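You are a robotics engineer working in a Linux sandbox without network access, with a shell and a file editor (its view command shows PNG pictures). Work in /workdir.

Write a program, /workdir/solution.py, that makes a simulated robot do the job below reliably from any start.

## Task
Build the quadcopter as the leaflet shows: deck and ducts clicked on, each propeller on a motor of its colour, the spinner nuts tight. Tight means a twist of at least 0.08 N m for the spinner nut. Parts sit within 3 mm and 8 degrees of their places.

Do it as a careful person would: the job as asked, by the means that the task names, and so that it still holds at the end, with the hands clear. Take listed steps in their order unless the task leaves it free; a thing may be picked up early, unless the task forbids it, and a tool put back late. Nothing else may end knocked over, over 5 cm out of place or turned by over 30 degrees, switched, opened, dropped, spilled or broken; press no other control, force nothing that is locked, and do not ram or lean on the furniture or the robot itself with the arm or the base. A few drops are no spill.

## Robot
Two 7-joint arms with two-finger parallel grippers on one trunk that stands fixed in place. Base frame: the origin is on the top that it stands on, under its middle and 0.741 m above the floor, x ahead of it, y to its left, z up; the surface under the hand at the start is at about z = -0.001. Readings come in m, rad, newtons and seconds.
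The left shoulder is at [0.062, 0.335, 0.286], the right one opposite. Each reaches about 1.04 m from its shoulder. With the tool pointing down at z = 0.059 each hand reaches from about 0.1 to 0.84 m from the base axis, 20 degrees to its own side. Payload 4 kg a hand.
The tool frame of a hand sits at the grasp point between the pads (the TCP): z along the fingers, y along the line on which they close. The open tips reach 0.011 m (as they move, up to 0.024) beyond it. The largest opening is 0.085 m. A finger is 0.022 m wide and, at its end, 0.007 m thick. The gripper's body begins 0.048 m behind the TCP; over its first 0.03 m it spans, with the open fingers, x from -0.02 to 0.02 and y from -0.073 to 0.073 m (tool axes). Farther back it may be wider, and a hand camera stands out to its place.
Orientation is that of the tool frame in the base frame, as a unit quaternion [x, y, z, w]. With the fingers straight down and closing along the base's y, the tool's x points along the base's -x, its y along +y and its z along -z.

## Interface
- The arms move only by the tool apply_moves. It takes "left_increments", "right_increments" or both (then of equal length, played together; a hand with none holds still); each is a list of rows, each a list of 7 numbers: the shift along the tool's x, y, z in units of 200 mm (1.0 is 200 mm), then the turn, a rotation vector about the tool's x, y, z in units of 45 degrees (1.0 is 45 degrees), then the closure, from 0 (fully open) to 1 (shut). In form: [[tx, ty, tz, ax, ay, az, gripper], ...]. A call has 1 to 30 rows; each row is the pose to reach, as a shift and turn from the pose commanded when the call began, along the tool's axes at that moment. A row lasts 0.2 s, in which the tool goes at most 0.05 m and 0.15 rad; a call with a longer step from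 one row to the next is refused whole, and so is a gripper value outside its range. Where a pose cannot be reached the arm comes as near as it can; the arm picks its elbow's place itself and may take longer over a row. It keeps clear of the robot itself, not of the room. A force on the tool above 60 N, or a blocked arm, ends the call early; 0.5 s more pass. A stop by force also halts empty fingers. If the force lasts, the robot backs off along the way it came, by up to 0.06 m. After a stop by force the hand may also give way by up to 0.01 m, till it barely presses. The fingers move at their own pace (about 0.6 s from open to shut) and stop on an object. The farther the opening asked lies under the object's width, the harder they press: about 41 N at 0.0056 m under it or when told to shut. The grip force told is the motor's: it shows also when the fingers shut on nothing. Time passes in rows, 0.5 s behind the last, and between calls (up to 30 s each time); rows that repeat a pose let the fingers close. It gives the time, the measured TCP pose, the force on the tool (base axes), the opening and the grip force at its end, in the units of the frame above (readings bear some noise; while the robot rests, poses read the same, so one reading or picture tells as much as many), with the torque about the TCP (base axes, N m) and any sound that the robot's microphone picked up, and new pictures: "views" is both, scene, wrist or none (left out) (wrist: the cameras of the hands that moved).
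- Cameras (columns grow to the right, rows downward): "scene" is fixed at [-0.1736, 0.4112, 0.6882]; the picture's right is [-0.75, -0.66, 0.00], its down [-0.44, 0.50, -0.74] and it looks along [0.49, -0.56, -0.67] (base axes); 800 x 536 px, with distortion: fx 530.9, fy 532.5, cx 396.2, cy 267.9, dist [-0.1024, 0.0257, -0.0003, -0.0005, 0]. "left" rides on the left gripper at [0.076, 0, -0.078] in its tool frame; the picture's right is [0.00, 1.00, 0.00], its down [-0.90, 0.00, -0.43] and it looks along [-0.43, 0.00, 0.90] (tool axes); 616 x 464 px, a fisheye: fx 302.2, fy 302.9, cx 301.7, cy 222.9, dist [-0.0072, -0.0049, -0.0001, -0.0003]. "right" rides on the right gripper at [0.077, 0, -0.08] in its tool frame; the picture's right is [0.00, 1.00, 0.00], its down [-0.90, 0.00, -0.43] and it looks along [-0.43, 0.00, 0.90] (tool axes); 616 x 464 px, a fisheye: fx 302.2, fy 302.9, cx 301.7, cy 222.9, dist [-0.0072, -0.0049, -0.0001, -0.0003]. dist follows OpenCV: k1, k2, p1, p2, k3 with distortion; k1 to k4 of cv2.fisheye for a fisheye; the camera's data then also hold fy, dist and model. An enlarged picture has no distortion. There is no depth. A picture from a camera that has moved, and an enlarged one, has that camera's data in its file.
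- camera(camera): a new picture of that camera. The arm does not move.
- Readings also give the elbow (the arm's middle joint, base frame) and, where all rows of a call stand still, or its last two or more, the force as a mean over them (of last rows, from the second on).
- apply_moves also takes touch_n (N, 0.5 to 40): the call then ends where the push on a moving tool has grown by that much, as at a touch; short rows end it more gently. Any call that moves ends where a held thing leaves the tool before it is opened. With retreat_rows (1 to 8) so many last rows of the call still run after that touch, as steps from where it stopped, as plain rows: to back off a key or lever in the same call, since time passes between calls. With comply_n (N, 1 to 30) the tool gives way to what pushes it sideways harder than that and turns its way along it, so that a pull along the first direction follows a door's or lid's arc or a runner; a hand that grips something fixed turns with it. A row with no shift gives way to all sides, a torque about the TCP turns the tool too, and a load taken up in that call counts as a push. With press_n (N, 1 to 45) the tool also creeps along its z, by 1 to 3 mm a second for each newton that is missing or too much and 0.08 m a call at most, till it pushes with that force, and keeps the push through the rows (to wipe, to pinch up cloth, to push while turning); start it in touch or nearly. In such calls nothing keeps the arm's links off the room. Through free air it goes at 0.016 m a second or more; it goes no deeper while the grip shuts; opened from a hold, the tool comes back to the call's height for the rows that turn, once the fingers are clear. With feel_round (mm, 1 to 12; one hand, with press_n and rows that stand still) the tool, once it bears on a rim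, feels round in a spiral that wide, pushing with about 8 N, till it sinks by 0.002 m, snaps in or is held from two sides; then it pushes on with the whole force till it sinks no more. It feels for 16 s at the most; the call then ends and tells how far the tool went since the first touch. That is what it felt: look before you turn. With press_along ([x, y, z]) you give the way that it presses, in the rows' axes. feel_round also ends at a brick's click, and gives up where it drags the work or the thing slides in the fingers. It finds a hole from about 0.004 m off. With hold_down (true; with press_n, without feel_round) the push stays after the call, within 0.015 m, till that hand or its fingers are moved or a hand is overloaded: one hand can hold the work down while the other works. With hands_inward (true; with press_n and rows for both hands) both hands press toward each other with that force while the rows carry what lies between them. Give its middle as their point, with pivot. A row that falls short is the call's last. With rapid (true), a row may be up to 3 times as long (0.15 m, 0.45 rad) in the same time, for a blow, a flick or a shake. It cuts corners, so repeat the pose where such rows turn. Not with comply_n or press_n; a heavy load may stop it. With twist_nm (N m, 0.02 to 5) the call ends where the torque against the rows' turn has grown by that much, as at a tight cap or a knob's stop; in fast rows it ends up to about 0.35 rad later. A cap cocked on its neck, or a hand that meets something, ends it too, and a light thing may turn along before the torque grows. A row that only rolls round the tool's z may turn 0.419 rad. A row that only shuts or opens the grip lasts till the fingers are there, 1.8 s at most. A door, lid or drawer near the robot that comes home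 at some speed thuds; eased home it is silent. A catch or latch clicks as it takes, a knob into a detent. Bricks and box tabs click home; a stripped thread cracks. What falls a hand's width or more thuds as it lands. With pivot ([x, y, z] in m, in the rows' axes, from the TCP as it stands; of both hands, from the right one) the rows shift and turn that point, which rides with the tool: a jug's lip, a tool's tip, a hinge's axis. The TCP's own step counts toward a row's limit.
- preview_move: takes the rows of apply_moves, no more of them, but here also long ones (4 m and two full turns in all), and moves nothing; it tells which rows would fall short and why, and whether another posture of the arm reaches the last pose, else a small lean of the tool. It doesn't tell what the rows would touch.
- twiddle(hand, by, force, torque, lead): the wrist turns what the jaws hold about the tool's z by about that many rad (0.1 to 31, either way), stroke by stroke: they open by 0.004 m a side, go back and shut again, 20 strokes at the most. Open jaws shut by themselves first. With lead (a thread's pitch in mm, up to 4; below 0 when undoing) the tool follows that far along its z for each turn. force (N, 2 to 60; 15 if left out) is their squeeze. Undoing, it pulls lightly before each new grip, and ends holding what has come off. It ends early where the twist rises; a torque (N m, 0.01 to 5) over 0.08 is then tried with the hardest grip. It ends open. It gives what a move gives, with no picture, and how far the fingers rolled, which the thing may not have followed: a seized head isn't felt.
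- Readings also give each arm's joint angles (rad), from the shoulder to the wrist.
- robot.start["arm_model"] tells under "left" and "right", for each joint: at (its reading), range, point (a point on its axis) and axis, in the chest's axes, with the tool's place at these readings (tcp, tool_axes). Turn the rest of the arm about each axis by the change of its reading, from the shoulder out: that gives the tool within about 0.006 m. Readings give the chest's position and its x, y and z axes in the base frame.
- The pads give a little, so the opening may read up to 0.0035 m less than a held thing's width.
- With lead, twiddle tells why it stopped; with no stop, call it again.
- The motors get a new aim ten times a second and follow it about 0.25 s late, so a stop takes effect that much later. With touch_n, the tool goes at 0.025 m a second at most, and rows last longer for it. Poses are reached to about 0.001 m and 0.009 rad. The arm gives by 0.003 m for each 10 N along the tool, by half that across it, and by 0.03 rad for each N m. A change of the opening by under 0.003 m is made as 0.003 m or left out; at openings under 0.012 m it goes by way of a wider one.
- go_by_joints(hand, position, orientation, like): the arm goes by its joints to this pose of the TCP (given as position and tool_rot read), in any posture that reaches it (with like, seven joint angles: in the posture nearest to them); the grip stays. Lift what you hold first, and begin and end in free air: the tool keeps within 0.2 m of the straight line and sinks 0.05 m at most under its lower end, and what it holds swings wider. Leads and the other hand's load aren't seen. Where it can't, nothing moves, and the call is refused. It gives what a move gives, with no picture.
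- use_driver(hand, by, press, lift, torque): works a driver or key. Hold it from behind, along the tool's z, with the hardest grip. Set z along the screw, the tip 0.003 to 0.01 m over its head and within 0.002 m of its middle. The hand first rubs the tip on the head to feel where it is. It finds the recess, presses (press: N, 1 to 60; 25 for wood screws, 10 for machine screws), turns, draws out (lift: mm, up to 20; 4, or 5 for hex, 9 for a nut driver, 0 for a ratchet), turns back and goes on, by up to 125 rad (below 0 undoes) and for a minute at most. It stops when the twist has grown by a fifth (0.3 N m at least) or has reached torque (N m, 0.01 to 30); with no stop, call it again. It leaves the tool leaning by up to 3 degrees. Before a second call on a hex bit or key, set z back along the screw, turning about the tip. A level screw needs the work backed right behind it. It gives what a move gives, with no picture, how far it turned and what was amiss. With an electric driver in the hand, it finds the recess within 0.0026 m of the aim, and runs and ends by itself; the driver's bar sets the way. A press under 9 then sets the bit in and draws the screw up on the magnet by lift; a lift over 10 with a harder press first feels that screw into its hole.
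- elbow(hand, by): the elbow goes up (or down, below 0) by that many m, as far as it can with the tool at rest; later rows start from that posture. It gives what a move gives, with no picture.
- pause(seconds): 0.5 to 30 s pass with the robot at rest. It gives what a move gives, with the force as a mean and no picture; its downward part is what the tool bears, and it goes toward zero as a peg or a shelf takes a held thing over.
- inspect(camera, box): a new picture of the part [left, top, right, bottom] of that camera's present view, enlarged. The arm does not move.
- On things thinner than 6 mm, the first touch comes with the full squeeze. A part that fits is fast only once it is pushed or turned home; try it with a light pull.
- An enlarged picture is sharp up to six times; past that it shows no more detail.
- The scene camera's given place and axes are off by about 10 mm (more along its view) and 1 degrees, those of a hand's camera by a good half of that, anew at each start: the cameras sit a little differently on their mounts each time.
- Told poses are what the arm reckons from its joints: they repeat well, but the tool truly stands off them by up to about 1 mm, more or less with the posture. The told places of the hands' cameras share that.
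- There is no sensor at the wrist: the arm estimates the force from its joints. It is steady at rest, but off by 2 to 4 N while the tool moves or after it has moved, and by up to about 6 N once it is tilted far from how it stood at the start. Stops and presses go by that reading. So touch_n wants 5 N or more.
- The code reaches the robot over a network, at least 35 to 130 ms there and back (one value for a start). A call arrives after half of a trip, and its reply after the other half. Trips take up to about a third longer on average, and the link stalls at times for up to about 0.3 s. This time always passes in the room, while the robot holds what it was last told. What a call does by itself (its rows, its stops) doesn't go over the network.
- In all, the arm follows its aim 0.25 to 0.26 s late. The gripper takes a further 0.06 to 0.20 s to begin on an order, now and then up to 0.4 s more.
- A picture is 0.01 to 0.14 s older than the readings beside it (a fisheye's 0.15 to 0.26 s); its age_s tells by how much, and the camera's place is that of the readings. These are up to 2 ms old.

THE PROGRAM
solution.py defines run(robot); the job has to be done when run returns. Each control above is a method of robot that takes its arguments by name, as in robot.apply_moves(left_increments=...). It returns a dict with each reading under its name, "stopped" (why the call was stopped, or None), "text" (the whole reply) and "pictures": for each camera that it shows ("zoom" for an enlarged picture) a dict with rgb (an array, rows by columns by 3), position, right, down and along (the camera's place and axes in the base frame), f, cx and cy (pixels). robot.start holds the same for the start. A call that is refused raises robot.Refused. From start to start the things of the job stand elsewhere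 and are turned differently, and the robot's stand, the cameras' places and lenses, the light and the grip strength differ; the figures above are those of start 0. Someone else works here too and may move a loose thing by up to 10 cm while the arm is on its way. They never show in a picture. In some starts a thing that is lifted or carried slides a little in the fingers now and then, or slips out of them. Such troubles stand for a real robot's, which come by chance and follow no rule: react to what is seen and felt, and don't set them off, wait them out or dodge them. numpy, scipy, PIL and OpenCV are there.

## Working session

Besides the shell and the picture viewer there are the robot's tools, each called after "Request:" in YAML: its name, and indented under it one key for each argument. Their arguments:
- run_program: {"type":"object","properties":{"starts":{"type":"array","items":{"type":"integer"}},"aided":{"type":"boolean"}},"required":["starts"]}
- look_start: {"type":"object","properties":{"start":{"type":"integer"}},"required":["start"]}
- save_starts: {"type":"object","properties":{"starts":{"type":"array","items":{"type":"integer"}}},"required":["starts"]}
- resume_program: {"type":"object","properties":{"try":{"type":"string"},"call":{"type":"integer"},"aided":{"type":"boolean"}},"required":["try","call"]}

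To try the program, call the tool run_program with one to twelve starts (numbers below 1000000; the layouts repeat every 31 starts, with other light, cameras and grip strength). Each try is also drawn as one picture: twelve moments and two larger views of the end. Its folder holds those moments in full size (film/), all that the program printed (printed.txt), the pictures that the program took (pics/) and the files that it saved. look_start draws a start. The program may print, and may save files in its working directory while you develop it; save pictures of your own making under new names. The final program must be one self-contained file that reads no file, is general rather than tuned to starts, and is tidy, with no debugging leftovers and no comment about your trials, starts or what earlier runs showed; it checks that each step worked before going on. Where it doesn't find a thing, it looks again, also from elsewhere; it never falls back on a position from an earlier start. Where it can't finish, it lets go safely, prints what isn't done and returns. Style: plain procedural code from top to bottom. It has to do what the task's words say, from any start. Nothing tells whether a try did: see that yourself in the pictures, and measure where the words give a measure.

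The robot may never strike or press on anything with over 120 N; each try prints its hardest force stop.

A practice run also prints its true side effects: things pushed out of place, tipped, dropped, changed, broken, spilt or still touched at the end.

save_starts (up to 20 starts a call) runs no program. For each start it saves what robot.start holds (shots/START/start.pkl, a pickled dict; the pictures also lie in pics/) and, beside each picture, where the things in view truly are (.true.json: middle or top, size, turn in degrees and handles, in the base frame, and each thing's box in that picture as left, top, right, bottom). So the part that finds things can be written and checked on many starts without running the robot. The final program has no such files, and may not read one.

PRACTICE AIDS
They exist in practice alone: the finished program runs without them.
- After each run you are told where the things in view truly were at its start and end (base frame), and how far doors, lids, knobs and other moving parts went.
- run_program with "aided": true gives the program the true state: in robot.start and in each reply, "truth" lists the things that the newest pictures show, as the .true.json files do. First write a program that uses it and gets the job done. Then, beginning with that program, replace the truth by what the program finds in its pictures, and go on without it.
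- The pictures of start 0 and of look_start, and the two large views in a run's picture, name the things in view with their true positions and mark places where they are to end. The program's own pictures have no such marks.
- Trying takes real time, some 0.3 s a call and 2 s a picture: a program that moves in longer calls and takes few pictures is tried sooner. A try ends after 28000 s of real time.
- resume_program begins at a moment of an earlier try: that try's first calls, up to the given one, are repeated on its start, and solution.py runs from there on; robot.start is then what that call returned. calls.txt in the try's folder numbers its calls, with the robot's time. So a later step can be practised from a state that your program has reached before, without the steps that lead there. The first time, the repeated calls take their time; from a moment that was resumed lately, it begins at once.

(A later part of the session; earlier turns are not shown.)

```bash
cd /workdir && cat src/a_head.py src/b_shapes.py src/c_parts.py
```

```text
"""Builds the quadcopter of the leaflet with two arms.

Every part has a small solid model. A part is found by its colour, measured by fitting the model's
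edges to enlarged pictures, measured again in the hand, set on the frame and checked there.
Lengths are in mm and angles in rad; a pose is a 4 x 4 matrix.
"""
import itertools

import cv2
import numpy as np
from scipy import ndimage
from scipy.optimize import least_squares
from scipy.spatial.distance import cdist
from scipy.spatial.transform import Rotation

PI = np.pi
DEG = PI / 180
X, Y, Z = np.eye(3)
HANDS = ("left", "right")


# ---------------------------------------------------------------- poses

def unit(v):
    return v / (np.linalg.norm(v, axis=-1, keepdims=True) + 1e-12)


def shift(x=0.0, y=0.0, z=0.0):
    pose = np.eye(4)
    pose[:3, 3] = x, y, z
    return pose


def turn(rotvec):
    pose = np.eye(4)
    pose[:3, :3] = cv2.Rodrigues(np.asarray(rotvec, float))[0]
    return pose


def inverse(pose):
    back = np.eye(4)
    back[:3, :3] = pose[:3, :3].T
    back[:3, 3] = -pose[:3, :3].T @ pose[:3, 3]
    return back


def apply(pose, points):
    return np.asarray(points, float) @ pose[:3, :3].T + pose[:3, 3]


def rotvec_of(pose):
    return Rotation.from_matrix(pose[:3, :3]).as_rotvec()


def yaw_of(pose):
    return np.arctan2(pose[1, 0], pose[0, 0])


def wrap(angle, period=2 * PI):
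    return (angle + period / 2) % period - period / 2


def angle_between(a, b):
    return np.arccos(np.clip(unit(a) @ unit(b), -1, 1))


def gap(a, b):
    """The distance and the angle between two poses."""
    return np.linalg.norm(a[:3, 3] - b[:3, 3]), np.linalg.norm(rotvec_of(inverse(a) @ b))


def nudged(pose, motion):
    """The pose shifted by motion[:3] and turned about its origin by motion[3:], in base axes."""
    moved = turn(motion[3:]) @ pose
    moved[:3, 3] = pose[:3, 3] + motion[:3]
    return moved


# ---------------------------------------------------------------- solid models

def new_model():
    return {"solids": [], "edges": [], "limbs": [], "patches": [], "mirror": False}


def outline(sx, sy, corner, pitch):
    """Points round a rectangle with rounded corners, and their outward normals."""
    points, normals = [], []
    core = np.array([sx / 2 - corner, sy / 2 - corner, 0])
    arc = max(3, round(corner * PI / 2 / pitch)) if corner > 1.3 else 0
    for k in range(4):
        normal = np.round([np.cos(k * PI / 2), np.sin(k * PI / 2), 0])
        along = np.cross(Z, normal)
        count = int(2 * abs(core @ along) / pitch + 0.3)
        for t in (np.arange(count) + 0.5) / max(count, 1) * 2 - 1:
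            points.append(core * (normal + t * along) + corner * normal)
            normals.append(normal)
        for a in (k + (np.arange(arc) + 0.5) / max(arc, 1)) * PI / 2:
            normals.append(np.array([np.cos(a), np.sin(a), 0]))
            points.append(core * (normal + along) + corner * normals[-1])
    return np.array(points), np.array(normals)


def add_edge(model, at, point, side_a, side_b, fillet=0.0):
    """One sample of the edge between two faces with the normals side_a and side_b."""
    core = apply(at, point - fillet * (side_a + side_b))
    model["edges"].append(np.r_[core, at[:3, :3] @ side_a, at[:3, :3] @ side_b, fillet])


def add_loop(model, at, sx, sy, corner, z, up=1, out=1, fillet=0.0, pitch=2.5):
    for point, normal in zip(*outline(sx, sy, corner, pitch)):
        add_edge(model, at, point + z * Z, up * Z, out * normal, fillet)


def add_limb(model, at, centre, radius, slope=0.0):
    """A ring of a smooth surface: it adds to the outline wherever the view grazes it."""
    for side in (-1, 1):
        model["limbs"].append(np.r_[apply(at, centre), at[:3, 2], radius, slope, side])


def add_solid(model, at, sx, sy, corner, z0, z1, wall=1e3):
    model["solids"].append((inverse(at), sx / 2 - corner, sy / 2 - corner, corner, z0, z1, wall))


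def add_patch(model, at, point, normal, colour):
    model["patches"].append(np.r_[apply(at, point), at[:3, :3] @ normal, COLOURS.index(colour)])


def add_prism(model, at, sx, sy, corner, z0, z1, colour=None, wall=1e3, fillet=0.0, pitch=2.5):
    """An upright prism with rounded corners; with a wall it is hollow."""
    add_solid(model, at, sx, sy, corner, z0 + 0.6 * fillet, z1 - 0.6 * fillet, wall)
    for z, up in ((z0, -1), (z1, 1)):
        add_loop(model, at, sx, sy, corner, z, up, 1, fillet, pitch)
        if wall < sx:
            add_loop(model, at, sx - 2 * wall, sy - 2 * wall, max(corner - wall, 0), z, up, -1, 0, pitch)
    count = int((z1 - z0 - 2 * fillet) / min(pitch, 2.5) + 0.3)
    levels = z0 + fillet + (np.arange(count) + 0.5) / max(count, 1) * (z1 - z0 - 2 * fillet)
    for i, j in itertools.product((-1, 1), repeat=2) if sx > 2 * corner else [(0, 0)]:
        for z in levels:
            add_limb(model, at, [i * (sx / 2 - corner), j * (sy / 2 - corner), z], corner)
    if colour:
        for point, normal in zip(*outline(sx, sy, corner, 2 * pitch)):
            add_patch(model, at, point + (z0 + z1) / 2 * Z, normal, colour)
            add_patch(model, at, point + z1 * Z - min(wall / 2, 1.5, sx / 8) * normal, Z, colour)
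            if wall < sx:
                add_patch(model, at, point + (z0 + z1) / 2 * Z - wall * normal, -normal, colour)


def add_round(model, at, diameter, z0, z1, colour=None, **more):
    add_prism(model, at, diameter, diameter, diameter / 2, z0, z1, colour, **more)


def finished(model):
    for key, width in (("edges", 10), ("limbs", 9), ("patches", 7)):
        model[key] = np.array(model[key]).reshape(-1, width)
    return model


def hidden(points, eye, bodies):
    """Which points are covered, seen from the eye, by the bodies (pairs of model and pose)."""
    covered = np.zeros(len(points), bool)
    steps = np.linspace(0, 1, 9)
    for model, pose in bodies:
        local = apply(inverse(pose), np.vstack([points, eye]))
        for at, hx, hy, corner, z0, z1, wall in model["solids"]:
            p = apply(at, local)
            p, ray = p[:-1], p[-1] - p[:-1]
            ends = (np.array([[z0], [z1]]) - p[:, 2]) / (ray[:, 2] + 1e-9)
            t0, t1 = np.clip(ends.min(0), 0, 1), np.clip(ends.max(0), 0, 1)
            t = t0[:, None] + (t1 - t0)[:, None] * steps
            dx = np.abs(p[:, :1] + t * ray[:, :1]) - hx
            dy = np.abs(p[:, 1:2] + t * ray[:, 1:2]) - hy
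            depth = corner - np.hypot(np.maximum(dx, 0), np.maximum(dy, 0)) - np.minimum(np.maximum(dx, dy), 0)
            covered |= (t1 > t0) & (depth.max(1) > 0) & (depth.min(1) < wall)
    return covered


def all_contours(model, eye):
    """Every contour sample in the model's axes: place, normal across the view, way out, and if it faces the eye."""
    edges, limbs = model["edges"], model["limbs"]
    core, a, b, fillet = edges[:, :3], edges[:, 3:6], edges[:, 6:9], edges[:, 9:]
    ray = unit(eye - core)
    facing_a, facing_b = (a * ray).sum(1), (b * ray).sum(1)
    normal = unit(np.cross(np.cross(a, b), ray))
    normal *= np.where((normal * (a + b)).sum(1) < 0, -1, 1)[:, None]
    crease = (facing_a > 0) & (facing_b > 0)
    out = np.where(crease[:, None], unit(a + b), normal)
    facing = (np.maximum(facing_a, facing_b) > 0) & ~(crease & (np.minimum(facing_a, facing_b) < 0.1))
    centre, axis, radius, slope, side = limbs[:, :3], limbs[:, 3:6], limbs[:, 6:7], limbs[:, 7:8], limbs[:, 8:]
    height = ((eye - centre) * axis).sum(1, keepdims=True)
    across = eye - centre - height * axis
    cos = (radius - slope * height) / (np.linalg.norm(across, axis=1, keepdims=True) + 1e-9)
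    sin = side * np.sqrt(np.clip(1 - cos ** 2, 0, 1))
    radial = cos * unit(across) + sin * np.cross(axis, unit(across))
    limb_normal = unit(radial + slope * axis)
    return (np.vstack([core + fillet * out, centre + radius * radial]), np.vstack([normal, limb_normal]),
            np.vstack([out, limb_normal]), np.r_[facing, np.abs(cos[:, 0]) < 0.9])


def contours(model, pose, view, others=()):
    """The contour samples that a view can see, and their normals, in the base frame."""
    eye = view["pose"][:3, 3]
    points, normals, out, facing = all_contours(model, apply(inverse(pose), eye))
    probes = apply(pose, (points + 0.25 * out)[facing])
    points, normals = apply(pose, points[facing]), normals[facing] @ pose[:3, :3].T
    seen = in_picture(view, project(view, points), 6)
    seen &= ~hidden(probes + 0.5 * unit(eye - probes), eye, [(model, pose), *others, *view["bodies"]])
    return points[seen], normals[seen]


# ---------------------------------------------------------------- the kit

HUES = {"red": (-15, 30, 0.55), "orange": (38, 70, 0.9), "yellow": (72, 98, 0.85), "green": (108, 140, 0.6),
        "board": (128, 168, 0.28), "teal": (166, 205, 0.3), "blue": (208, 265, 0.3)}
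COLOURS = [*HUES, "grey", "wood"]
WOOD = np.array([0.19, -0.38])
HERE = np.eye(4)
MOTORS = [(68, 50, "orange"), (-68, 50, "green"), (-68, -50, "orange"), (68, -50, "green")]


def frame_model():
    model = new_model()
    add_prism(model, shift(0, -4), 44, 124, 3, 9, 12, "grey", fillet=1.0, pitch=5)
    for x, y, colour in MOTORS:
        at, i, j = shift(x, y), np.sign(x), np.sign(y)
        add_round(model, at, 34, 9, 12, fillet=1.0, pitch=5)
        add_prism(model, at @ turn(Z * np.arctan2(32 * j, 50 * i)) @ shift(-35), 50, 14.8, 0, 9, 12, fillet=1.0, pitch=5)
        add_round(model, at, 21.9, 12, 24.8, colour)
        add_solid(model, at, 18.4, 18.4, 9.2, 24.8, 27.1)
        add_loop(model, at, 18.5, 18.5, 9.25, 27.1)
        for point in outline(12, 12, 6, 3)[0]:
            add_patch(model, at, point + 27.1 * Z, Z, colour)
        add_solid(model, at, 4.6, 4.6, 2.3, 27.1, 42.3)
        add_loop(model, at, 4.8, 4.8, 2.4, 43.0, fillet=1.4)
        for z in (37, 38, 39, 40, 41):
            add_limb(model, at, z * Z, 2.45)
        add_round(model, shift(15 * i, 4 + 34 * j), 6.3, 12, 37.9, "blue")
        add_round(model, shift(15 * i, 4 + 34 * j), 3.8, 37.9, 42.7)
        add_round(model, shift(15.25 * i, 4 + 15.25 * j), 6.2, 12, 15.6, "red")
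        add_round(model, shift(15.25 * i, 4 + 15.25 * j), 2.8, 15.6, 22.7)
    add_tray(model, shift(0, -52), 20, 17, 12, 12, 19.7)
    return finished(model)


def add_tray(model, at, sx, sy, base, floor, top):
    """Four walls with a lead-in round a pocket of sx by sy."""
    add_solid(model, at, sx + 6.2, sy + 6.2, 0, base - 1, floor)
    add_solid(model, at, sx + 6.2, sy + 6.2, 0, floor, top - 1.25, 3.1)
    add_solid(model, at, sx + 6.2, sy + 6.2, 0, floor, top, 1.5)
    add_loop(model, at, sx + 6.2, sy + 6.2, 0, top)
    add_loop(model, at, sx + 6.2, sy + 6.2, 0, base + 0.3, -1)
    add_loop(model, at, sx, sy, 0, top - 1.25, 1, -1)
    add_loop(model, at, sx, sy, 0, floor + 0.3, -1, -1)


def camera_model():
    model = new_model()
    add_prism(model, HERE, 18.9, 16, 1, 0, 28, "yellow", fillet=1.0, pitch=1.5)
    add_round(model, shift(0, 0, 19) @ turn(X * PI / 2), 13.3, 8, 19, "grey", pitch=2)
    return finished(model)


def board_model():
    model = new_model()
    add_prism(model, HERE, 38, 38, 3.2, 0, 1.9, "board", pitch=2)
    add_solid(model, HERE, 21.5, 22, 0, 1.9, 6.7)
    add_loop(model, HERE, 21.8, 22, 0, 2.2, -1)
    for i, j in itertools.product((-1, 1), repeat=2):
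        add_loop(model, shift(15.25 * i, 15.25 * j), 3.8, 3.8, 1.9, 1.9, 1, -1)
        for z in (4, 6, 8, 10, 12):
            add_limb(model, HERE, [10.3 * i, 10.6 * j, z], 0.45)
    for x in (-10, -6, -2, 2, 6, 10):
        add_solid(model, shift(x), 1.4, 22, 0, 6.7, 14.1)
        add_loop(model, shift(x), 1.4, 22, 0, 14.1, pitch=4.5)
        add_patch(model, shift(x), 14.1 * Z, Z, "grey")
    return finished(model)


def deck_model():
    model = new_model()
    add_prism(model, HERE, 42.1, 80.1, 3.3, 0, 2.5, "grey")
    add_tray(model, HERE, 31, 53, 2.5, 4.2, 13.75)
    for i, j in itertools.product((-1, 1), repeat=2):
        add_loop(model, shift(15 * i, 34 * j), 4.6, 4.6, 2.3, 2.5, 1, -1)
    for point in outline(34, 56, 0, 6)[0]:
        add_patch(model, HERE, point + 13.75 * Z, Z, "grey")
    return finished(model)


def battery_model():
    model = new_model()
    add_prism(model, HERE, 30.1, 52, 1.75, 0, 28, fillet=1.75)
    for j in (-1, 1):
        for x in range(-12, 13, 3):
            add_edge(model, HERE, np.array([x, 11.7 * j, 28.1]), Z, j * Y)
        for a, y in itertools.product((-9, 0, 9), (15, 22)):
            add_patch(model, HERE, [a, j * y, 28], Z, "red")
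            add_patch(model, HERE, [a, j * 26, y - 4], j * Y, "red")
            for i in (-1, 1):
                add_patch(model, HERE, [15 * i, j * y, 14 + a], i * X, "red")
        for a in (-9, 0, 9):
            add_patch(model, HERE, [a, 9 * j, 28], Z, "grey")
            add_patch(model, HERE, [15 * j, a, 20], j * X, "grey")
    return finished(model)


def duct_model():
    model = new_model()
    add_solid(model, HERE, 84, 84, 42, 0, 12, 1.9)
    add_solid(model, HERE, 85, 85, 42.5, 12, 22, 1.2)
    add_solid(model, HERE, 87, 87, 43.5, 22, 26.5, 1.2)
    add_loop(model, HERE, 88, 88, 44, 26.9, pitch=3.5)
    add_loop(model, HERE, 80, 80, 40, 0, -1, -1, pitch=3.5)
    add_loop(model, HERE, 84, 84, 42, 0, -1, pitch=3.5)
    add_round(model, HERE, 30, 0, 6.6, "teal", wall=3.65, pitch=2)
    for point, normal in zip(*outline(86, 86, 43, 10)):
        add_patch(model, HERE, point + 26.9 * Z, Z, "teal")
        add_patch(model, HERE, point + 14 * Z - 2 * normal, -normal, "teal")
    for k in range(4):
        add_prism(model, turn(Z * k * PI / 2) @ shift(27.5), 26, 6, 0, 0.2, 3.4, "teal", pitch=3)
    return finished(model)


def propeller_model(colour, twist):
    model = new_model()
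    add_round(model, HERE, 13.95, 0, 8.3, colour, pitch=1.2)
    add_loop(model, HERE, 5.1, 5.1, 2.55, 8.3, 1, -1, pitch=1)
    for k in range(2):
        at = turn(Z * k * PI) @ shift(21.3, 0, 4.1) @ turn(X * twist)
        add_solid(model, at, 33, 10, 5, -0.5, 0)
        for a in np.arange(-130, 131, 10) * DEG:
            add_edge(model, at, np.array([17 * np.cos(a), 6.75 * np.sin(a), 0]), Z,
                     unit(np.array([6.75 * np.cos(a), 17 * np.sin(a), 0])))
        for x, y in itertools.product((-9, -3, 3, 9, 13), (-2.5, 2.5)):
            add_patch(model, at, [x, y, 0.3], Z, colour)
    return finished(model)


def nut_model():
    model = new_model()
    add_round(model, HERE, 16.35, 0, 12, pitch=1.2)
    add_loop(model, HERE, 5.2, 5.2, 2.6, 0, -1, -1)
    for a in np.arange(6, 84, 7) * DEG:
        add_limb(model, HERE, (12 + 9.45 * np.sin(a)) * Z, 7.55 * np.cos(a), 0.8 * np.tan(a))
    for diameter, top in ((14, 14.5), (11.5, 17.5), (7, 20)):
        add_solid(model, HERE, diameter, diameter, diameter / 2, 12, top)
    for normal in outline(8, 8, 4, 2)[1]:
        for radius, z, slope in ((8.2, 3, 0), (8.2, 9, 0), (7.2, 15, 0.3), (5.2, 19, 0.9), (2.6, 20.9, 2.2)):
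            add_patch(model, HERE, radius * normal + z * Z, unit(normal + slope * Z), "grey")
    return finished({**model, "mirror": True})


def grip(axis, width, centre, span, floor, ledge=False, up=Z):
    """Two opposite faces to hold: their middle, half extent (across, up), and the lowest place for the finger tips.

    The floor always counts where the part has a ledge there, and otherwise only when it is set into its seat.
    """
    return {"axis": axis, "width": width, "centre": np.array(centre, float), "span": span, "floor": floor, "ledge": ledge, "up": up}


def nut_grips():
    """A nut is held by its flats, or, where a lying one leaves no room for that, aslant or by its ends."""
    flats = [grip(axis, 16.3, (0, 0, 6), (4, 5.5), 3) for axis in outline(8, 8, 4, 2)[1][:6] @ turn(Z * PI / 12)[:3, :3]]
    return flats + [grip(np.cos(a) * Y + np.sin(a) * Z, min(23.2, 16.3 + 9.3 * abs(a)), (0, 0, 9.5), (3, 1.5), 3, up=X)
                    for a in np.r_[-75:0:15, 15:91:15] * DEG]


def kind(title, model, count, symmetry, radius, height, colour, area, grips, rests=(HERE,), lead=0.0, slant=0, press=None):
    """Radius and height bound the part; area bounds its outline on the map; lead is how far it sinks into its
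    seat; slant is how far the hand may lean (degrees) while seating it; rests are the ways it can lie, the usual one first."""
    return {"title": title, "model": model, "count": count, "symmetry": symmetry, "radius": radius, "height": height,
            "colour": colour, "area": area, "grips": grips, "rests": rests, "lead": lead, "slant": slant,
            "press": press}


def lying(rotvec, height, middle):
    return shift(0, 0, height) @ turn(rotvec) @ shift(0, 0, -middle)


KINDS = {
    "duct": kind("duct", duct_model(), 4, 4, 44, 27, "teal", (4500, 12500),
                 [grip(way, 4, 40.5 * way + 16 * Z, (3, 8), 6) for way in outline(8, 8, 4, 2)[1][1::3]], lead=15, press=(36, 3.4)),
    "frame": kind("frame", frame_model(), 1, 1, 102, 44, "grey", (8000, 50000), [grip(X, 44, (0, 0, 10), (8, 2), 4)]),
    "camera": kind("camera", camera_model(), 1, 1, 20, 28, "yellow", (400, 2100),
                   [grip(X, 19, (0, 0, 19), (7, 7), 11), grip(Y, 27.5, (0, -5.7, 19), (4, 4), 11)],
                   [HERE, lying(Y * PI / 2, 9.5, 14), lying(-Y * PI / 2, 9.5, 14), lying(-X * PI / 2, 8, 14), lying(Y * PI, 14, 14)],
                   lead=8, slant=30),
    "board": kind("flight board", board_model(), 1, 2, 26, 14, "grey", (1150, 2900),
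                  [grip(X, 21.6, (0, 0, 9), (10, 4), 5, True), grip(Y, 22, (0, 0, 9), (10, 4), 5, True)], lead=7, slant=20),
    "deck": kind("deck", deck_model(), 1, 2, 45, 14, "grey", (2900, 6000),
                 [grip(X, 37.2, (0, 0, 9), (10, 4), 3.8, True), grip(Y, 59.2, (0, 0, 9), (10, 4), 3.8, True)],
                 lead=5, press=(13, 4.4)),
    "battery": kind("battery", battery_model(), 1, 2, 30, 28, "red", (900, 4800),
                    [grip(X, 30, (0, 0, 19), (9, 7), 14.5), grip(Y, 52, (0, 0, 19), (9, 7), 14.5)],
                    [HERE, lying(Y * PI / 2, 15, 14), lying(X * PI / 2, 26, 14)], lead=9.5, slant=20),
    "orange": kind("orange propeller", propeller_model("orange", 16.7 * DEG), 2, 2, 38, 8.3, "orange", (650, 1900),
                   [grip(Y, 14, (0, 0, 4.5), (2, 3), 1.3)], [shift(0, 0, 16.1), HERE], lead=16.5, slant=40),
    "green": kind("green propeller", propeller_model("green", -16.7 * DEG), 2, 2, 38, 8.3, "green", (650, 1900),
                  [grip(Y, 14, (0, 0, 4.5), (2, 3), 1.3)], [shift(0, 0, 16.1), HERE], lead=16.5, slant=40),
    "nut": kind("spinner nut", nut_model(), 4, 12, 12, 21.4, "grey", (30, 1000), nut_grips(),
                [lying(Y * PI / 2, 8.15, 10.7), HERE, lying(Y * 117 * DEG, 7.8, 10.7)], lead=5),
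}
THREAD = 3.6
STEPS = [[("camera", shift(0, -51.3, 12.3)), ("board", shift(0, 4, 16.2))],
         [("deck", shift(0, 4, 38.1))],
         [("battery", shift(0, 4, 43.1))],
         [("duct", shift(x, y, 12)) for x, y, _ in MOTORS],
         [(colour, shift(x, y, 27.6) @ turn(Z * PI / 2)) for x, y, colour in MOTORS],
         [("nut", shift(x, y, 36)) for x, y, _ in MOTORS]]
```

```bash
cd /workdir && cat src/d_vision.py src/f_measure.py
```

```text
# ---------------------------------------------------------------- pictures

def project(view, points):
    local = (points - view["pose"][:3, 3]) @ view["pose"][:3, :3]
    x, y, z = local[..., 0], local[..., 1], local[..., 2]
    if view.get("model") == "fisheye":
        r = np.hypot(x, y) + 1e-9
        theta = np.arctan2(r, z)
        scale = theta * np.polyval([*view["dist"][::-1], 1], np.minimum(theta, 1.5) ** 2) / r
    else:
        scale = 1 / np.maximum(z, 1e-3)
    return np.stack([view["cx"] + view["f"] * x * scale, view["cy"] + view.get("fy", view["f"]) * y * scale], -1)


def in_picture(view, pixels, margin=0):
    rows, columns = view["rgb"].shape[:2]
    return ((pixels >= margin) & (pixels <= np.array([columns, rows]) - 1 - margin)).all(-1)


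def sample(image, pixels):
    """The image at a two-dimensional array of pixels."""
    return cv2.remap(image, np.clip(pixels, -9, 9999).astype(np.float32), None, cv2.INTER_LINEAR,
                     borderMode=cv2.BORDER_REPLICATE)


def edge_offsets(view, points, normals, reach):
    """How far along its normal each contour sample finds an edge, and how clear that edge is (0 to 1)."""
    rays = points - view["pose"][:3, 3]
    pixel = np.median(np.linalg.norm(rays, axis=1)) / view["f"]
    step = max(0.7 * pixel, reach / 12)
    count = int(np.ceil(reach / step)) + 3
    offsets = np.arange(-count, count + 1) * step
    image = cv2.GaussianBlur(view["rgb"].astype(np.float32), (0, 0), max(0.8, 0.7 * step / pixel))
    line = points[:, None] + offsets[None, :, None] * normals[:, None]
    along = np.cross(normals, unit(rays))[:, None]
    profile = sum(sample(image, project(view, line + k * along)) for k in (-0.3, 0, 0.3)) / 3 + 14
    change = (profile[:, 2:] - profile[:, :-2]) / ndimage.uniform_filter1d(profile, 15, axis=1)[:, 1:-1]
    light = change.mean(2, keepdims=True)
    strength = np.sqrt(light[..., 0] ** 2 + 3 * ((change - light) ** 2).sum(2))
    before, middle, after, offsets = strength[:, :-2], strength[:, 1:-1], strength[:, 2:], offsets[2:-2]
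    clear = middle ** 2 / (middle ** 2 + 0.06 ** 2) * (middle > before) * (middle >= after)
    best = np.arange(len(points)), (clear * np.sqrt(middle) * np.exp(-(offsets / reach) ** 2)).argmax(1)
    fine = 0.5 * (before - after)[best] / np.minimum((before + after - 2 * middle)[best], -1e-6)
    return offsets[best[1]] + step * np.clip(fine, -0.5, 0.5), clear[best]


def chroma(rgb):
    level = np.log(cv2.GaussianBlur(rgb.astype(np.float32), (0, 0), 0.9) + 4)
    return level[..., [0, 2]] - level[..., [1]]


def colour_mask(view, colour):
    if "masks" not in view:
        a, b = np.moveaxis(chroma(view["rgb"]) - np.float32(view["cast"]), 2, 0)
        hue, depth = (np.degrees(np.arctan2(-b, a)) + 60) % 360 - 60, np.hypot(a, b)
        warm, stray = 0.45 * a - 0.89 * b, np.abs(0.89 * a + 0.45 * b)
        lit = cv2.blur(view["rgb"].max(2), (3, 3)) > 16
        masks = {name: lit & (hue > low) & (hue < high) & (depth > least) for name, (low, high, least) in HUES.items()}
        masks["grey"] = (warm < 0.26) & (depth < 0.33)
        masks["wood"] = lit & (warm > 0.29) & (warm < 0.85) & (stray < 0.14)
        view["masks"] = {name: mask.astype(np.uint8) * 255 for name, mask in masks.items()}
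    return view["masks"][colour]


def visible_patches(model, pose, view, others=()):
    """The places where a part should show its colour; a mirror shows that of the table where it looks down."""
    eye = view["pose"][:3, 3]
    points, normals = apply(pose, model["patches"][:, :3]), model["patches"][:, 3:6] @ pose[:3, :3].T
    rays = unit(eye - points)
    facing = (rays * normals).sum(1)
    seen = (facing > 0.35) & (normals[:, 2] > -0.2) & in_picture(view, project(view, points))
    if model["mirror"]:
        seen &= 2 * facing * normals[:, 2] - rays[:, 2] > 0.3
    seen[seen] = ~hidden((points + 0.5 * normals)[seen], eye, [(model, pose), *others, *view["bodies"]])
    return points[seen], model["patches"][seen, 6].astype(int)


def colour_match(view, points, colours):
    """The share of the patches that show their colour; points holds one row of places for each trial."""
    total = np.zeros(len(points))
    for index in set(colours):
        total += sample(colour_mask(view, COLOURS[index]), project(view, points[:, colours == index])).sum(1) / 255
    return total / max(len(colours), 1)


def edge_directions(view, blur):
    """A picture of the edges' doubled direction, widened by blur pixels so that near misses still score."""
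    level = cv2.GaussianBlur(np.log(view["rgb"].astype(np.float32) + 14), (0, 0), blur)
    light = level.mean(2, keepdims=True)
    level = 0.58 * light + 1.7 * (level - light)
    gx, gy = (cv2.Sobel(level, -1, *order) * (2.5 * blur / 8) for order in ((1, 0), (0, 1)))
    xx, yy, xy = (gx * gx).sum(2), (gy * gy).sum(2), (gx * gy).sum(2)
    peak = cv2.dilate(xx + yy, np.ones((2 * int(2 * blur) + 1,) * 2, np.uint8))
    return (np.stack([xx - yy, 2 * xy], -1) / (np.sqrt(peak * (xx + yy)) + 0.12 ** 2)[..., None]).astype(np.float32)


def search(model, guesses, view, reach, step, axes=(X, Y), others=(), keep=3):
    """Slides each guess over a grid along two axes and returns the poses that suit the picture best."""
    pixel = np.linalg.norm(guesses[0][:3, 3] - view["pose"][:3, 3]) / view["f"]
    directions = edge_directions(view, max(1.0, 0.55 * step / pixel))
    ticks = np.arange(-np.ceil(reach / step), np.ceil(reach / step) + 1) * step
    grid = np.array([a * axes[0] + b * axes[1] for a in ticks for b in ticks if np.hypot(a, b) <= reach + step])[:, None]
    found = []
    for guess in guesses:
        points, normals = contours(model, guess, view, others)
        if len(points) < 12:
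            continue
        stride = len(points) // 160 + 1
        points, normals = points[::stride], normals[::stride]
        nx, ny = unit(project(view, points + normals) - project(view, points)).T
        seen = sample(directions, project(view, points + grid))
        score = np.maximum(seen[..., 0] * (nx * nx - ny * ny) + seen[..., 1] * 2 * nx * ny, 0).mean(1)
        patches, colours = visible_patches(model, guess, view, others)
        score += 0.6 * colour_match(view, patches + grid, colours)
        found.append((score.max(), shift(*grid[score.argmax(), 0]) @ guess))
    best = []
    for _, pose in sorted(found, key=lambda entry: -entry[0]):
        if all(gap(pose, other)[0] > 4 or gap(pose, other)[1] > 20 * DEG for other in best):
            best.append(pose)
        if len(best) == keep:
            break
    return best


def fit(model, pose, views, spread, axes=HERE, others=(), reaches=(1.5, 0.9, 0.55, 0.35)):
    """Draws the model onto the edges in the views. Spread is how far (mm, then degrees) it is expected to move.

    Returns the pose, the shares of the edges and of the colours that agree, and what the pictures alone tell.
    """
    first = pose
    basis = np.kron(np.eye(2), axes[:3, :3])
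    prior = basis @ np.diag((np.array(spread) * [1, 1, 1, DEG, DEG, DEG]) ** -2.0) @ basis.T
    for reach in reaches:
        rows, offsets, clear, scales = [], [], [], []
        for view in views:
            points, normals = contours(model, pose, view, others)
            if len(points) >= 12:
                pixel = np.median(np.linalg.norm(points - view["pose"][:3, 3], axis=1)) / view["f"]
                offset, clarity = edge_offsets(view, points, normals, max(reach, 2.2 * pixel))
                rows.append(np.hstack([normals, np.cross(points - pose[:3, 3], normals)]))
                offsets.append(offset)
                clear.append(clarity)
                scales.append(np.full(len(points), max(reach, 2.2 * pixel)))
        if not rows:
            return {"pose": first, "edges": 0.0, "colours": 0.0, "score": 0.0, "certainty": np.zeros((6, 6))}
        rows, offsets, clear, scales = np.vstack(rows), np.hstack(offsets), np.hstack(clear), np.hstack(scales)
        back = np.r_[first[:3, 3] - pose[:3, 3], rotvec_of(first @ inverse(pose))]
        motion = np.zeros(6)
        for softness in (1, 0.7, 0.5, 0.4, 0.4, 0.4):
            weights = clear / (1 + ((offsets - rows @ motion) / (softness * scales)) ** 2) ** 2 / (0.12 + 0.25 * scales) ** 2
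            certainty = rows.T @ (rows * weights[:, None])
            motion = np.linalg.solve(certainty + prior, rows.T @ (weights * offsets) + prior @ back)
        pose = nudged(pose, motion)
    edges = np.mean((clear > 0.3) * np.exp(-((offsets - rows @ motion) / (0.8 * scales)) ** 2))
    patches = [(view, *visible_patches(model, pose, view, others)) for view in views]
    agreeing = sum(len(colours) * colour_match(view, points[None], colours)[0] for view, points, colours in patches)
    colours = agreeing / max(1, sum(len(entry[2]) for entry in patches))
    return {"pose": pose, "edges": edges, "colours": colours, "score": edges * min(1.0, 0.3 + colours), "certainty": certainty}


def best_fit(model, poses, views, spread, **more):
    fits = [fit(model, pose, views, spread, **more) for pose in poses]
    return max(fits, key=lambda result: result["score"], default={"score": 0.0, "edges": 0.0, "colours": 0.0})



# ---------------------------------------------------------------- measuring

def gripper_model(opening):
    """What the gripper hides from its camera."""
    model, half, tip = new_model(), opening / 2, tip_reach(opening)
    for side in (-1, 1):
        add_solid(model, shift(0, side * (half + 3.5)), 23.4, 8.2, 0, tip - 40, tip + 0.7)
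        add_solid(model, shift(0, side * (half + 9)), 20, 12, 0, tip - 40, tip - 1)
        add_solid(model, shift(0, side * (half + 36)), 30, 72, 0, -80, tip - 33)
    add_solid(model, HERE, 60, 90, 0, -200, -52)
    return finished(model)


def camera_at(hand, tool):
    """The hand's camera as it would stand with the tool at a pose."""
    arm = world["arms"][hand]
    return {**arm["lens"], "pose": tool @ arm["mount"] @ arm["error"], "bodies": [(gripper_model(opening_of(hand)), tool)]}


def balance(hand, picture):
    """Learns how far a camera's colours are off, from the picture that shows most of the wooden top before the robot."""
    arm, camera = world["arms"][hand], camera_at(hand, tool_pose(hand))
    cells = CELLS[(np.abs(CELLS - [275, 0, 0]) < [175, 260, 1]).all(2)]
    cells = cells[in_picture(camera, project(camera, cells), 20) & ~hidden(cells, camera["pose"][:3, 3], camera["bodies"])]
    if len(cells) > arm["wood"]:
        arm.update(wood=len(cells), cast=np.median(sample(chroma(picture["rgb"]), project(camera, cells)[None])[0], 0) - WOOD)


def view_of(hand, picture):
    arm, told = world["arms"][hand], told_pose(picture)
    tool = told @ inverse(arm["mount"])
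    if arm["load"]:
        move_thing(arm["load"][0], tool @ arm["load"][1])
    return {**picture, "hand": hand, "told": told, "tool": tool, "pose": told @ arm["error"], "cast": arm["cast"],
            "bodies": [(gripper_model(opening_of(hand)), tool)]}


def close_up(hand, points, margin):
    """An enlarged picture of some points in the room and a margin round them."""
    camera = camera_at(hand, tool_pose(hand))
    rows, columns = camera["rgb"].shape[:2]
    pixels = project(camera, np.atleast_2d(points))
    margin *= camera["f"] / np.linalg.norm(np.atleast_2d(points) - camera["pose"][:3, 3], axis=1).min()
    half = int(np.clip(np.ptp(pixels, axis=0).max() / 2 + margin, 45, 190))
    u, v = (int(value) for value in np.clip((pixels.min(0) + pixels.max(0)) / 2, half, [columns - half, 0.86 * rows - half]))
    reply = world["robot"].inspect(camera=hand, box=[u - half, v - half, u + half, v + half])
    return view_of(hand, reply["pictures"]["zoom"])


def portrait(hand, model, pose, margin):
    """An enlarged picture of what the hand's camera should see of a part."""
    points = contours(model, pose, camera_at(hand, tool_pose(hand)))[0]
    return close_up(hand, points if len(points) else pose[:3, 3], margin)


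def things_of(name, *states):
    return [thing for thing in world["things"] if name in (None, thing["kind"]) and (not states or thing["state"] in states)]


def move_thing(thing, pose):
    """Notes a new pose; what sits on the frame goes with it."""
    thing["pose"] = pose
    for part in world["things"]:
        if thing["kind"] == "frame" and part["state"] == "seated":
            part["pose"] = pose @ part["on_frame"]


def model_of(name):
    """The model to look for; that of the frame includes the parts that sit on it."""
    model = KINDS[name]["model"]
    for thing in world["things"]:
        if name == "frame" and thing["state"] == "seated":
            part, at = KINDS[thing["kind"]]["model"], thing["on_frame"]
            model = {**model, "solids": model["solids"] + [(solid[0] @ inverse(at), *solid[1:]) for solid in part["solids"]]}
            for key, ways in (("edges", (3, 6)), ("limbs", (3,)), ("patches", (3,))):
                rows = part[key].copy()
                rows[:, :3] = apply(at, rows[:, :3])
                for k in ways:
                    rows[:, k:k + 3] = rows[:, k:k + 3] @ at[:3, :3].T
                model[key] = np.vstack([model[key], rows])
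    return model


def neighbours(thing, place):
    """The other parts that may hide some of a thing at a place."""
    reach = KINDS[thing["kind"]]["radius"] + 70
    return [(KINDS[other["kind"]]["model"], other["pose"]) for other in world["things"]
            if other is not thing and other["state"] != "lost" and (thing["kind"], other["state"]) != ("frame", "seated")
            and np.linalg.norm(middle_of(other) - place) < reach + KINDS[other["kind"]]["radius"]]


def turned(name, pose, rotvec):
    """The pose turned about the part's middle."""
    middle = apply(pose, KINDS[name]["height"] / 2 * Z)
    return shift(*middle) @ turn(rotvec) @ shift(*-middle) @ pose


def at_rest(name, pose, table):
    """The nearest pose in which the part lies flat on the table or its holder; None if it lies askew."""
    for rest in KINDS[name]["rests"]:
        flat = turn(Z * yaw_of(pose @ inverse(rest))) @ rest
        flat[:3, 3] = *pose[:2, 3], table + rest[2, 3]
        distance, angle = gap(flat, pose)
        if distance < 5 and angle < 7 * DEG:
            return flat
    return None


def agrees(found, least=0.52):
    return found["edges"] > least and found["edges"] + found["colours"] / 3 > 0.74


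def sight(hand, thing, reach):
    """Measures a resting part anew, up to reach from where it was; False if it is not there."""
    name = thing["kind"]
    model = model_of(name)
    view, others = portrait(hand, model, thing["pose"], reach + 3), neighbours(thing, middle_of(thing))
    flat = at_rest(name, thing["pose"], world["arms"][hand]["table"])
    pose, spread = (thing["pose"], (4, 4, 2, 6, 6, 8)) if flat is None else (flat, (4, 4, 0.3, 0.1, 0.1, 8))
    step = 1.5 / KINDS[name]["radius"]
    guesses = [turned(name, pose, Z * k * step) for k in range(-5, 6)]
    found = fit(model, pose, [view], spread, others=others)
    if found["edges"] < 0.65 or gap(found["pose"], pose)[0] > 1.2:
        starts = search(model, guesses, view, reach, 1.2, others=others)
        found = best_fit(model, starts + [pose], [view], spread, others=others)
    if agrees(found):
        move_thing(thing, found["pose"])
    return agrees(found)


def sight_load(hand):
    """Measures how a part sits in the hand; False if it is not there."""
    arm = world["arms"][hand]
    thing, held = arm["load"]
    name = thing["kind"]
    model = model_of(name)
    view = portrait(hand, model, tool_pose(hand) @ held, 8)
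    tool, pose = view["tool"], thing["pose"]
    found = fit(model, pose, [view], (1.5, 0.5, 0.3, 1, 2, 4), axes=tool)
    if found["edges"] < 0.68 or gap(found["pose"], pose)[0] > 1.2:
        rolls = range(-20, 21, 4) if name in ("orange", "green") else [0]
        guesses = [turned(name, shift(*z * tool[:3, 2]) @ pose @ turn(Z * roll * DEG), pitch * DEG * tool[:3, 1])
                   for pitch in range(-20, 21, 5) for z in (-2, 0, 2, 4, 6) for roll in rolls]
        starts = search(model, guesses, view, 6, 1.0, axes=(tool[:3, 0], tool[:3, 1] / 4))
        found = best_fit(model, starts + [pose], [view], (2, 0.5, 1.5, 1, 5, 4), axes=tool)
    if agrees(found):
        arm["load"] = thing, inverse(tool) @ found["pose"]
        move_thing(thing, found["pose"])
    return agrees(found)


def solve_mount(hand, sightings, pose):
    """The error of the camera's mount and the flat pose of a part that reconcile several sightings of it."""
    def error_of(values):
        return shift(*values[:3]) @ turn(values[3:6] / 200)

    def pose_of(values):
        return shift(*values[6:9]) @ turn(Z * values[9] / 200)

    def misfit(values):
        rows = [values[:6] / [5, 5, 5, 2, 2, 2]]
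        for view, found in sightings:
            seen = view["told"] @ error_of(values) @ inverse(view["pose"]) @ found["pose"]
            doubt = 4 * np.linalg.inv(found["certainty"] + 1e-6 * np.eye(6)) + np.diag([0.15] * 3 + [0.002] * 3) ** 2
            difference = np.r_[seen[:3, 3] - values[6:9], rotvec_of(seen @ inverse(pose_of(values)))]
            rows.append(np.linalg.solve(np.linalg.cholesky(doubt), difference))
        return np.hstack(rows)

    solution = least_squares(misfit, np.r_[np.zeros(6), pose[:3, 3], 200 * yaw_of(pose)], loss="soft_l1", f_scale=2)
    return error_of(solution.x), pose_of(solution.x), np.abs(solution.fun).max()


def calibrate(hand, thing):
    """Learns how the hand's camera sits on its mount, and the table's height, by looking at one part from all sides."""
    arm, name, sightings, mounts = world["arms"][hand], thing["kind"], [], []
    middle, model = middle_of(thing), model_of(name)
    bearing = np.arctan2(*(middle - shoulder_of(hand))[1::-1])
    stands = [shift(*middle) @ pointing(bearing + yaw * DEG, tilt * DEG) @ shift(-aside, 0, -height) for yaw, tilt, aside, height in
              ((0, 0, 30, 190), (115, 0, 0, 75), (0, 0, 0, 75), (-115, 0, 0, 75), (-90, -18, 0, 85), (-90, 25, 0, 85),
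               (0, 25, 0, 85), (0, -18, 0, 85))]
    stands = [stand for stand in stands if clear_posture(hand, [stand], 85, berth=10) is not None][:6]
    if len(stands) < 5 or not park(other_hand(hand)):
        return False
    pose, error = thing["pose"], arm["error"]
    for stand in stands:
        if travel(hand, stand):
            view = close_up(hand, middle_of(thing, pose), KINDS[name]["radius"] + 24)
            view["pose"] = view["told"] @ error
            guesses = [shift(0, 0, z) @ turned(name, pose, Z * a * DEG) for a in (-3, 3) for z in (-9, 0, 9)]
            starts = search(model, guesses, view, 28, 2, keep=1)
            found = best_fit(model, starts, [view], (8, 8, 8, 2, 2, 8), reaches=(3, 1.5, 0.9, 0.55, 0.35))
            if not agrees(found):
                thing["state"] = "lost"
                return False
            sightings.append((view, found))
            mounts.append(inverse(tool_pose(hand)) @ view["told"])
            error, pose, worst = solve_mount(hand, sightings, pose)
    if len(sightings) < 5 or worst > 8:
        return False
    mount = shift(*np.mean(mounts, 0)[:3, 3]) @ turn(np.mean([rotvec_of(mount) for mount in mounts], 0))
    arm.update(error=error, mount=mount, table=pose[2, 3], calibrated=True)
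    world["table"] = np.mean([arm["table"] for arm in world["arms"].values() if arm["calibrated"]])
    return True
```

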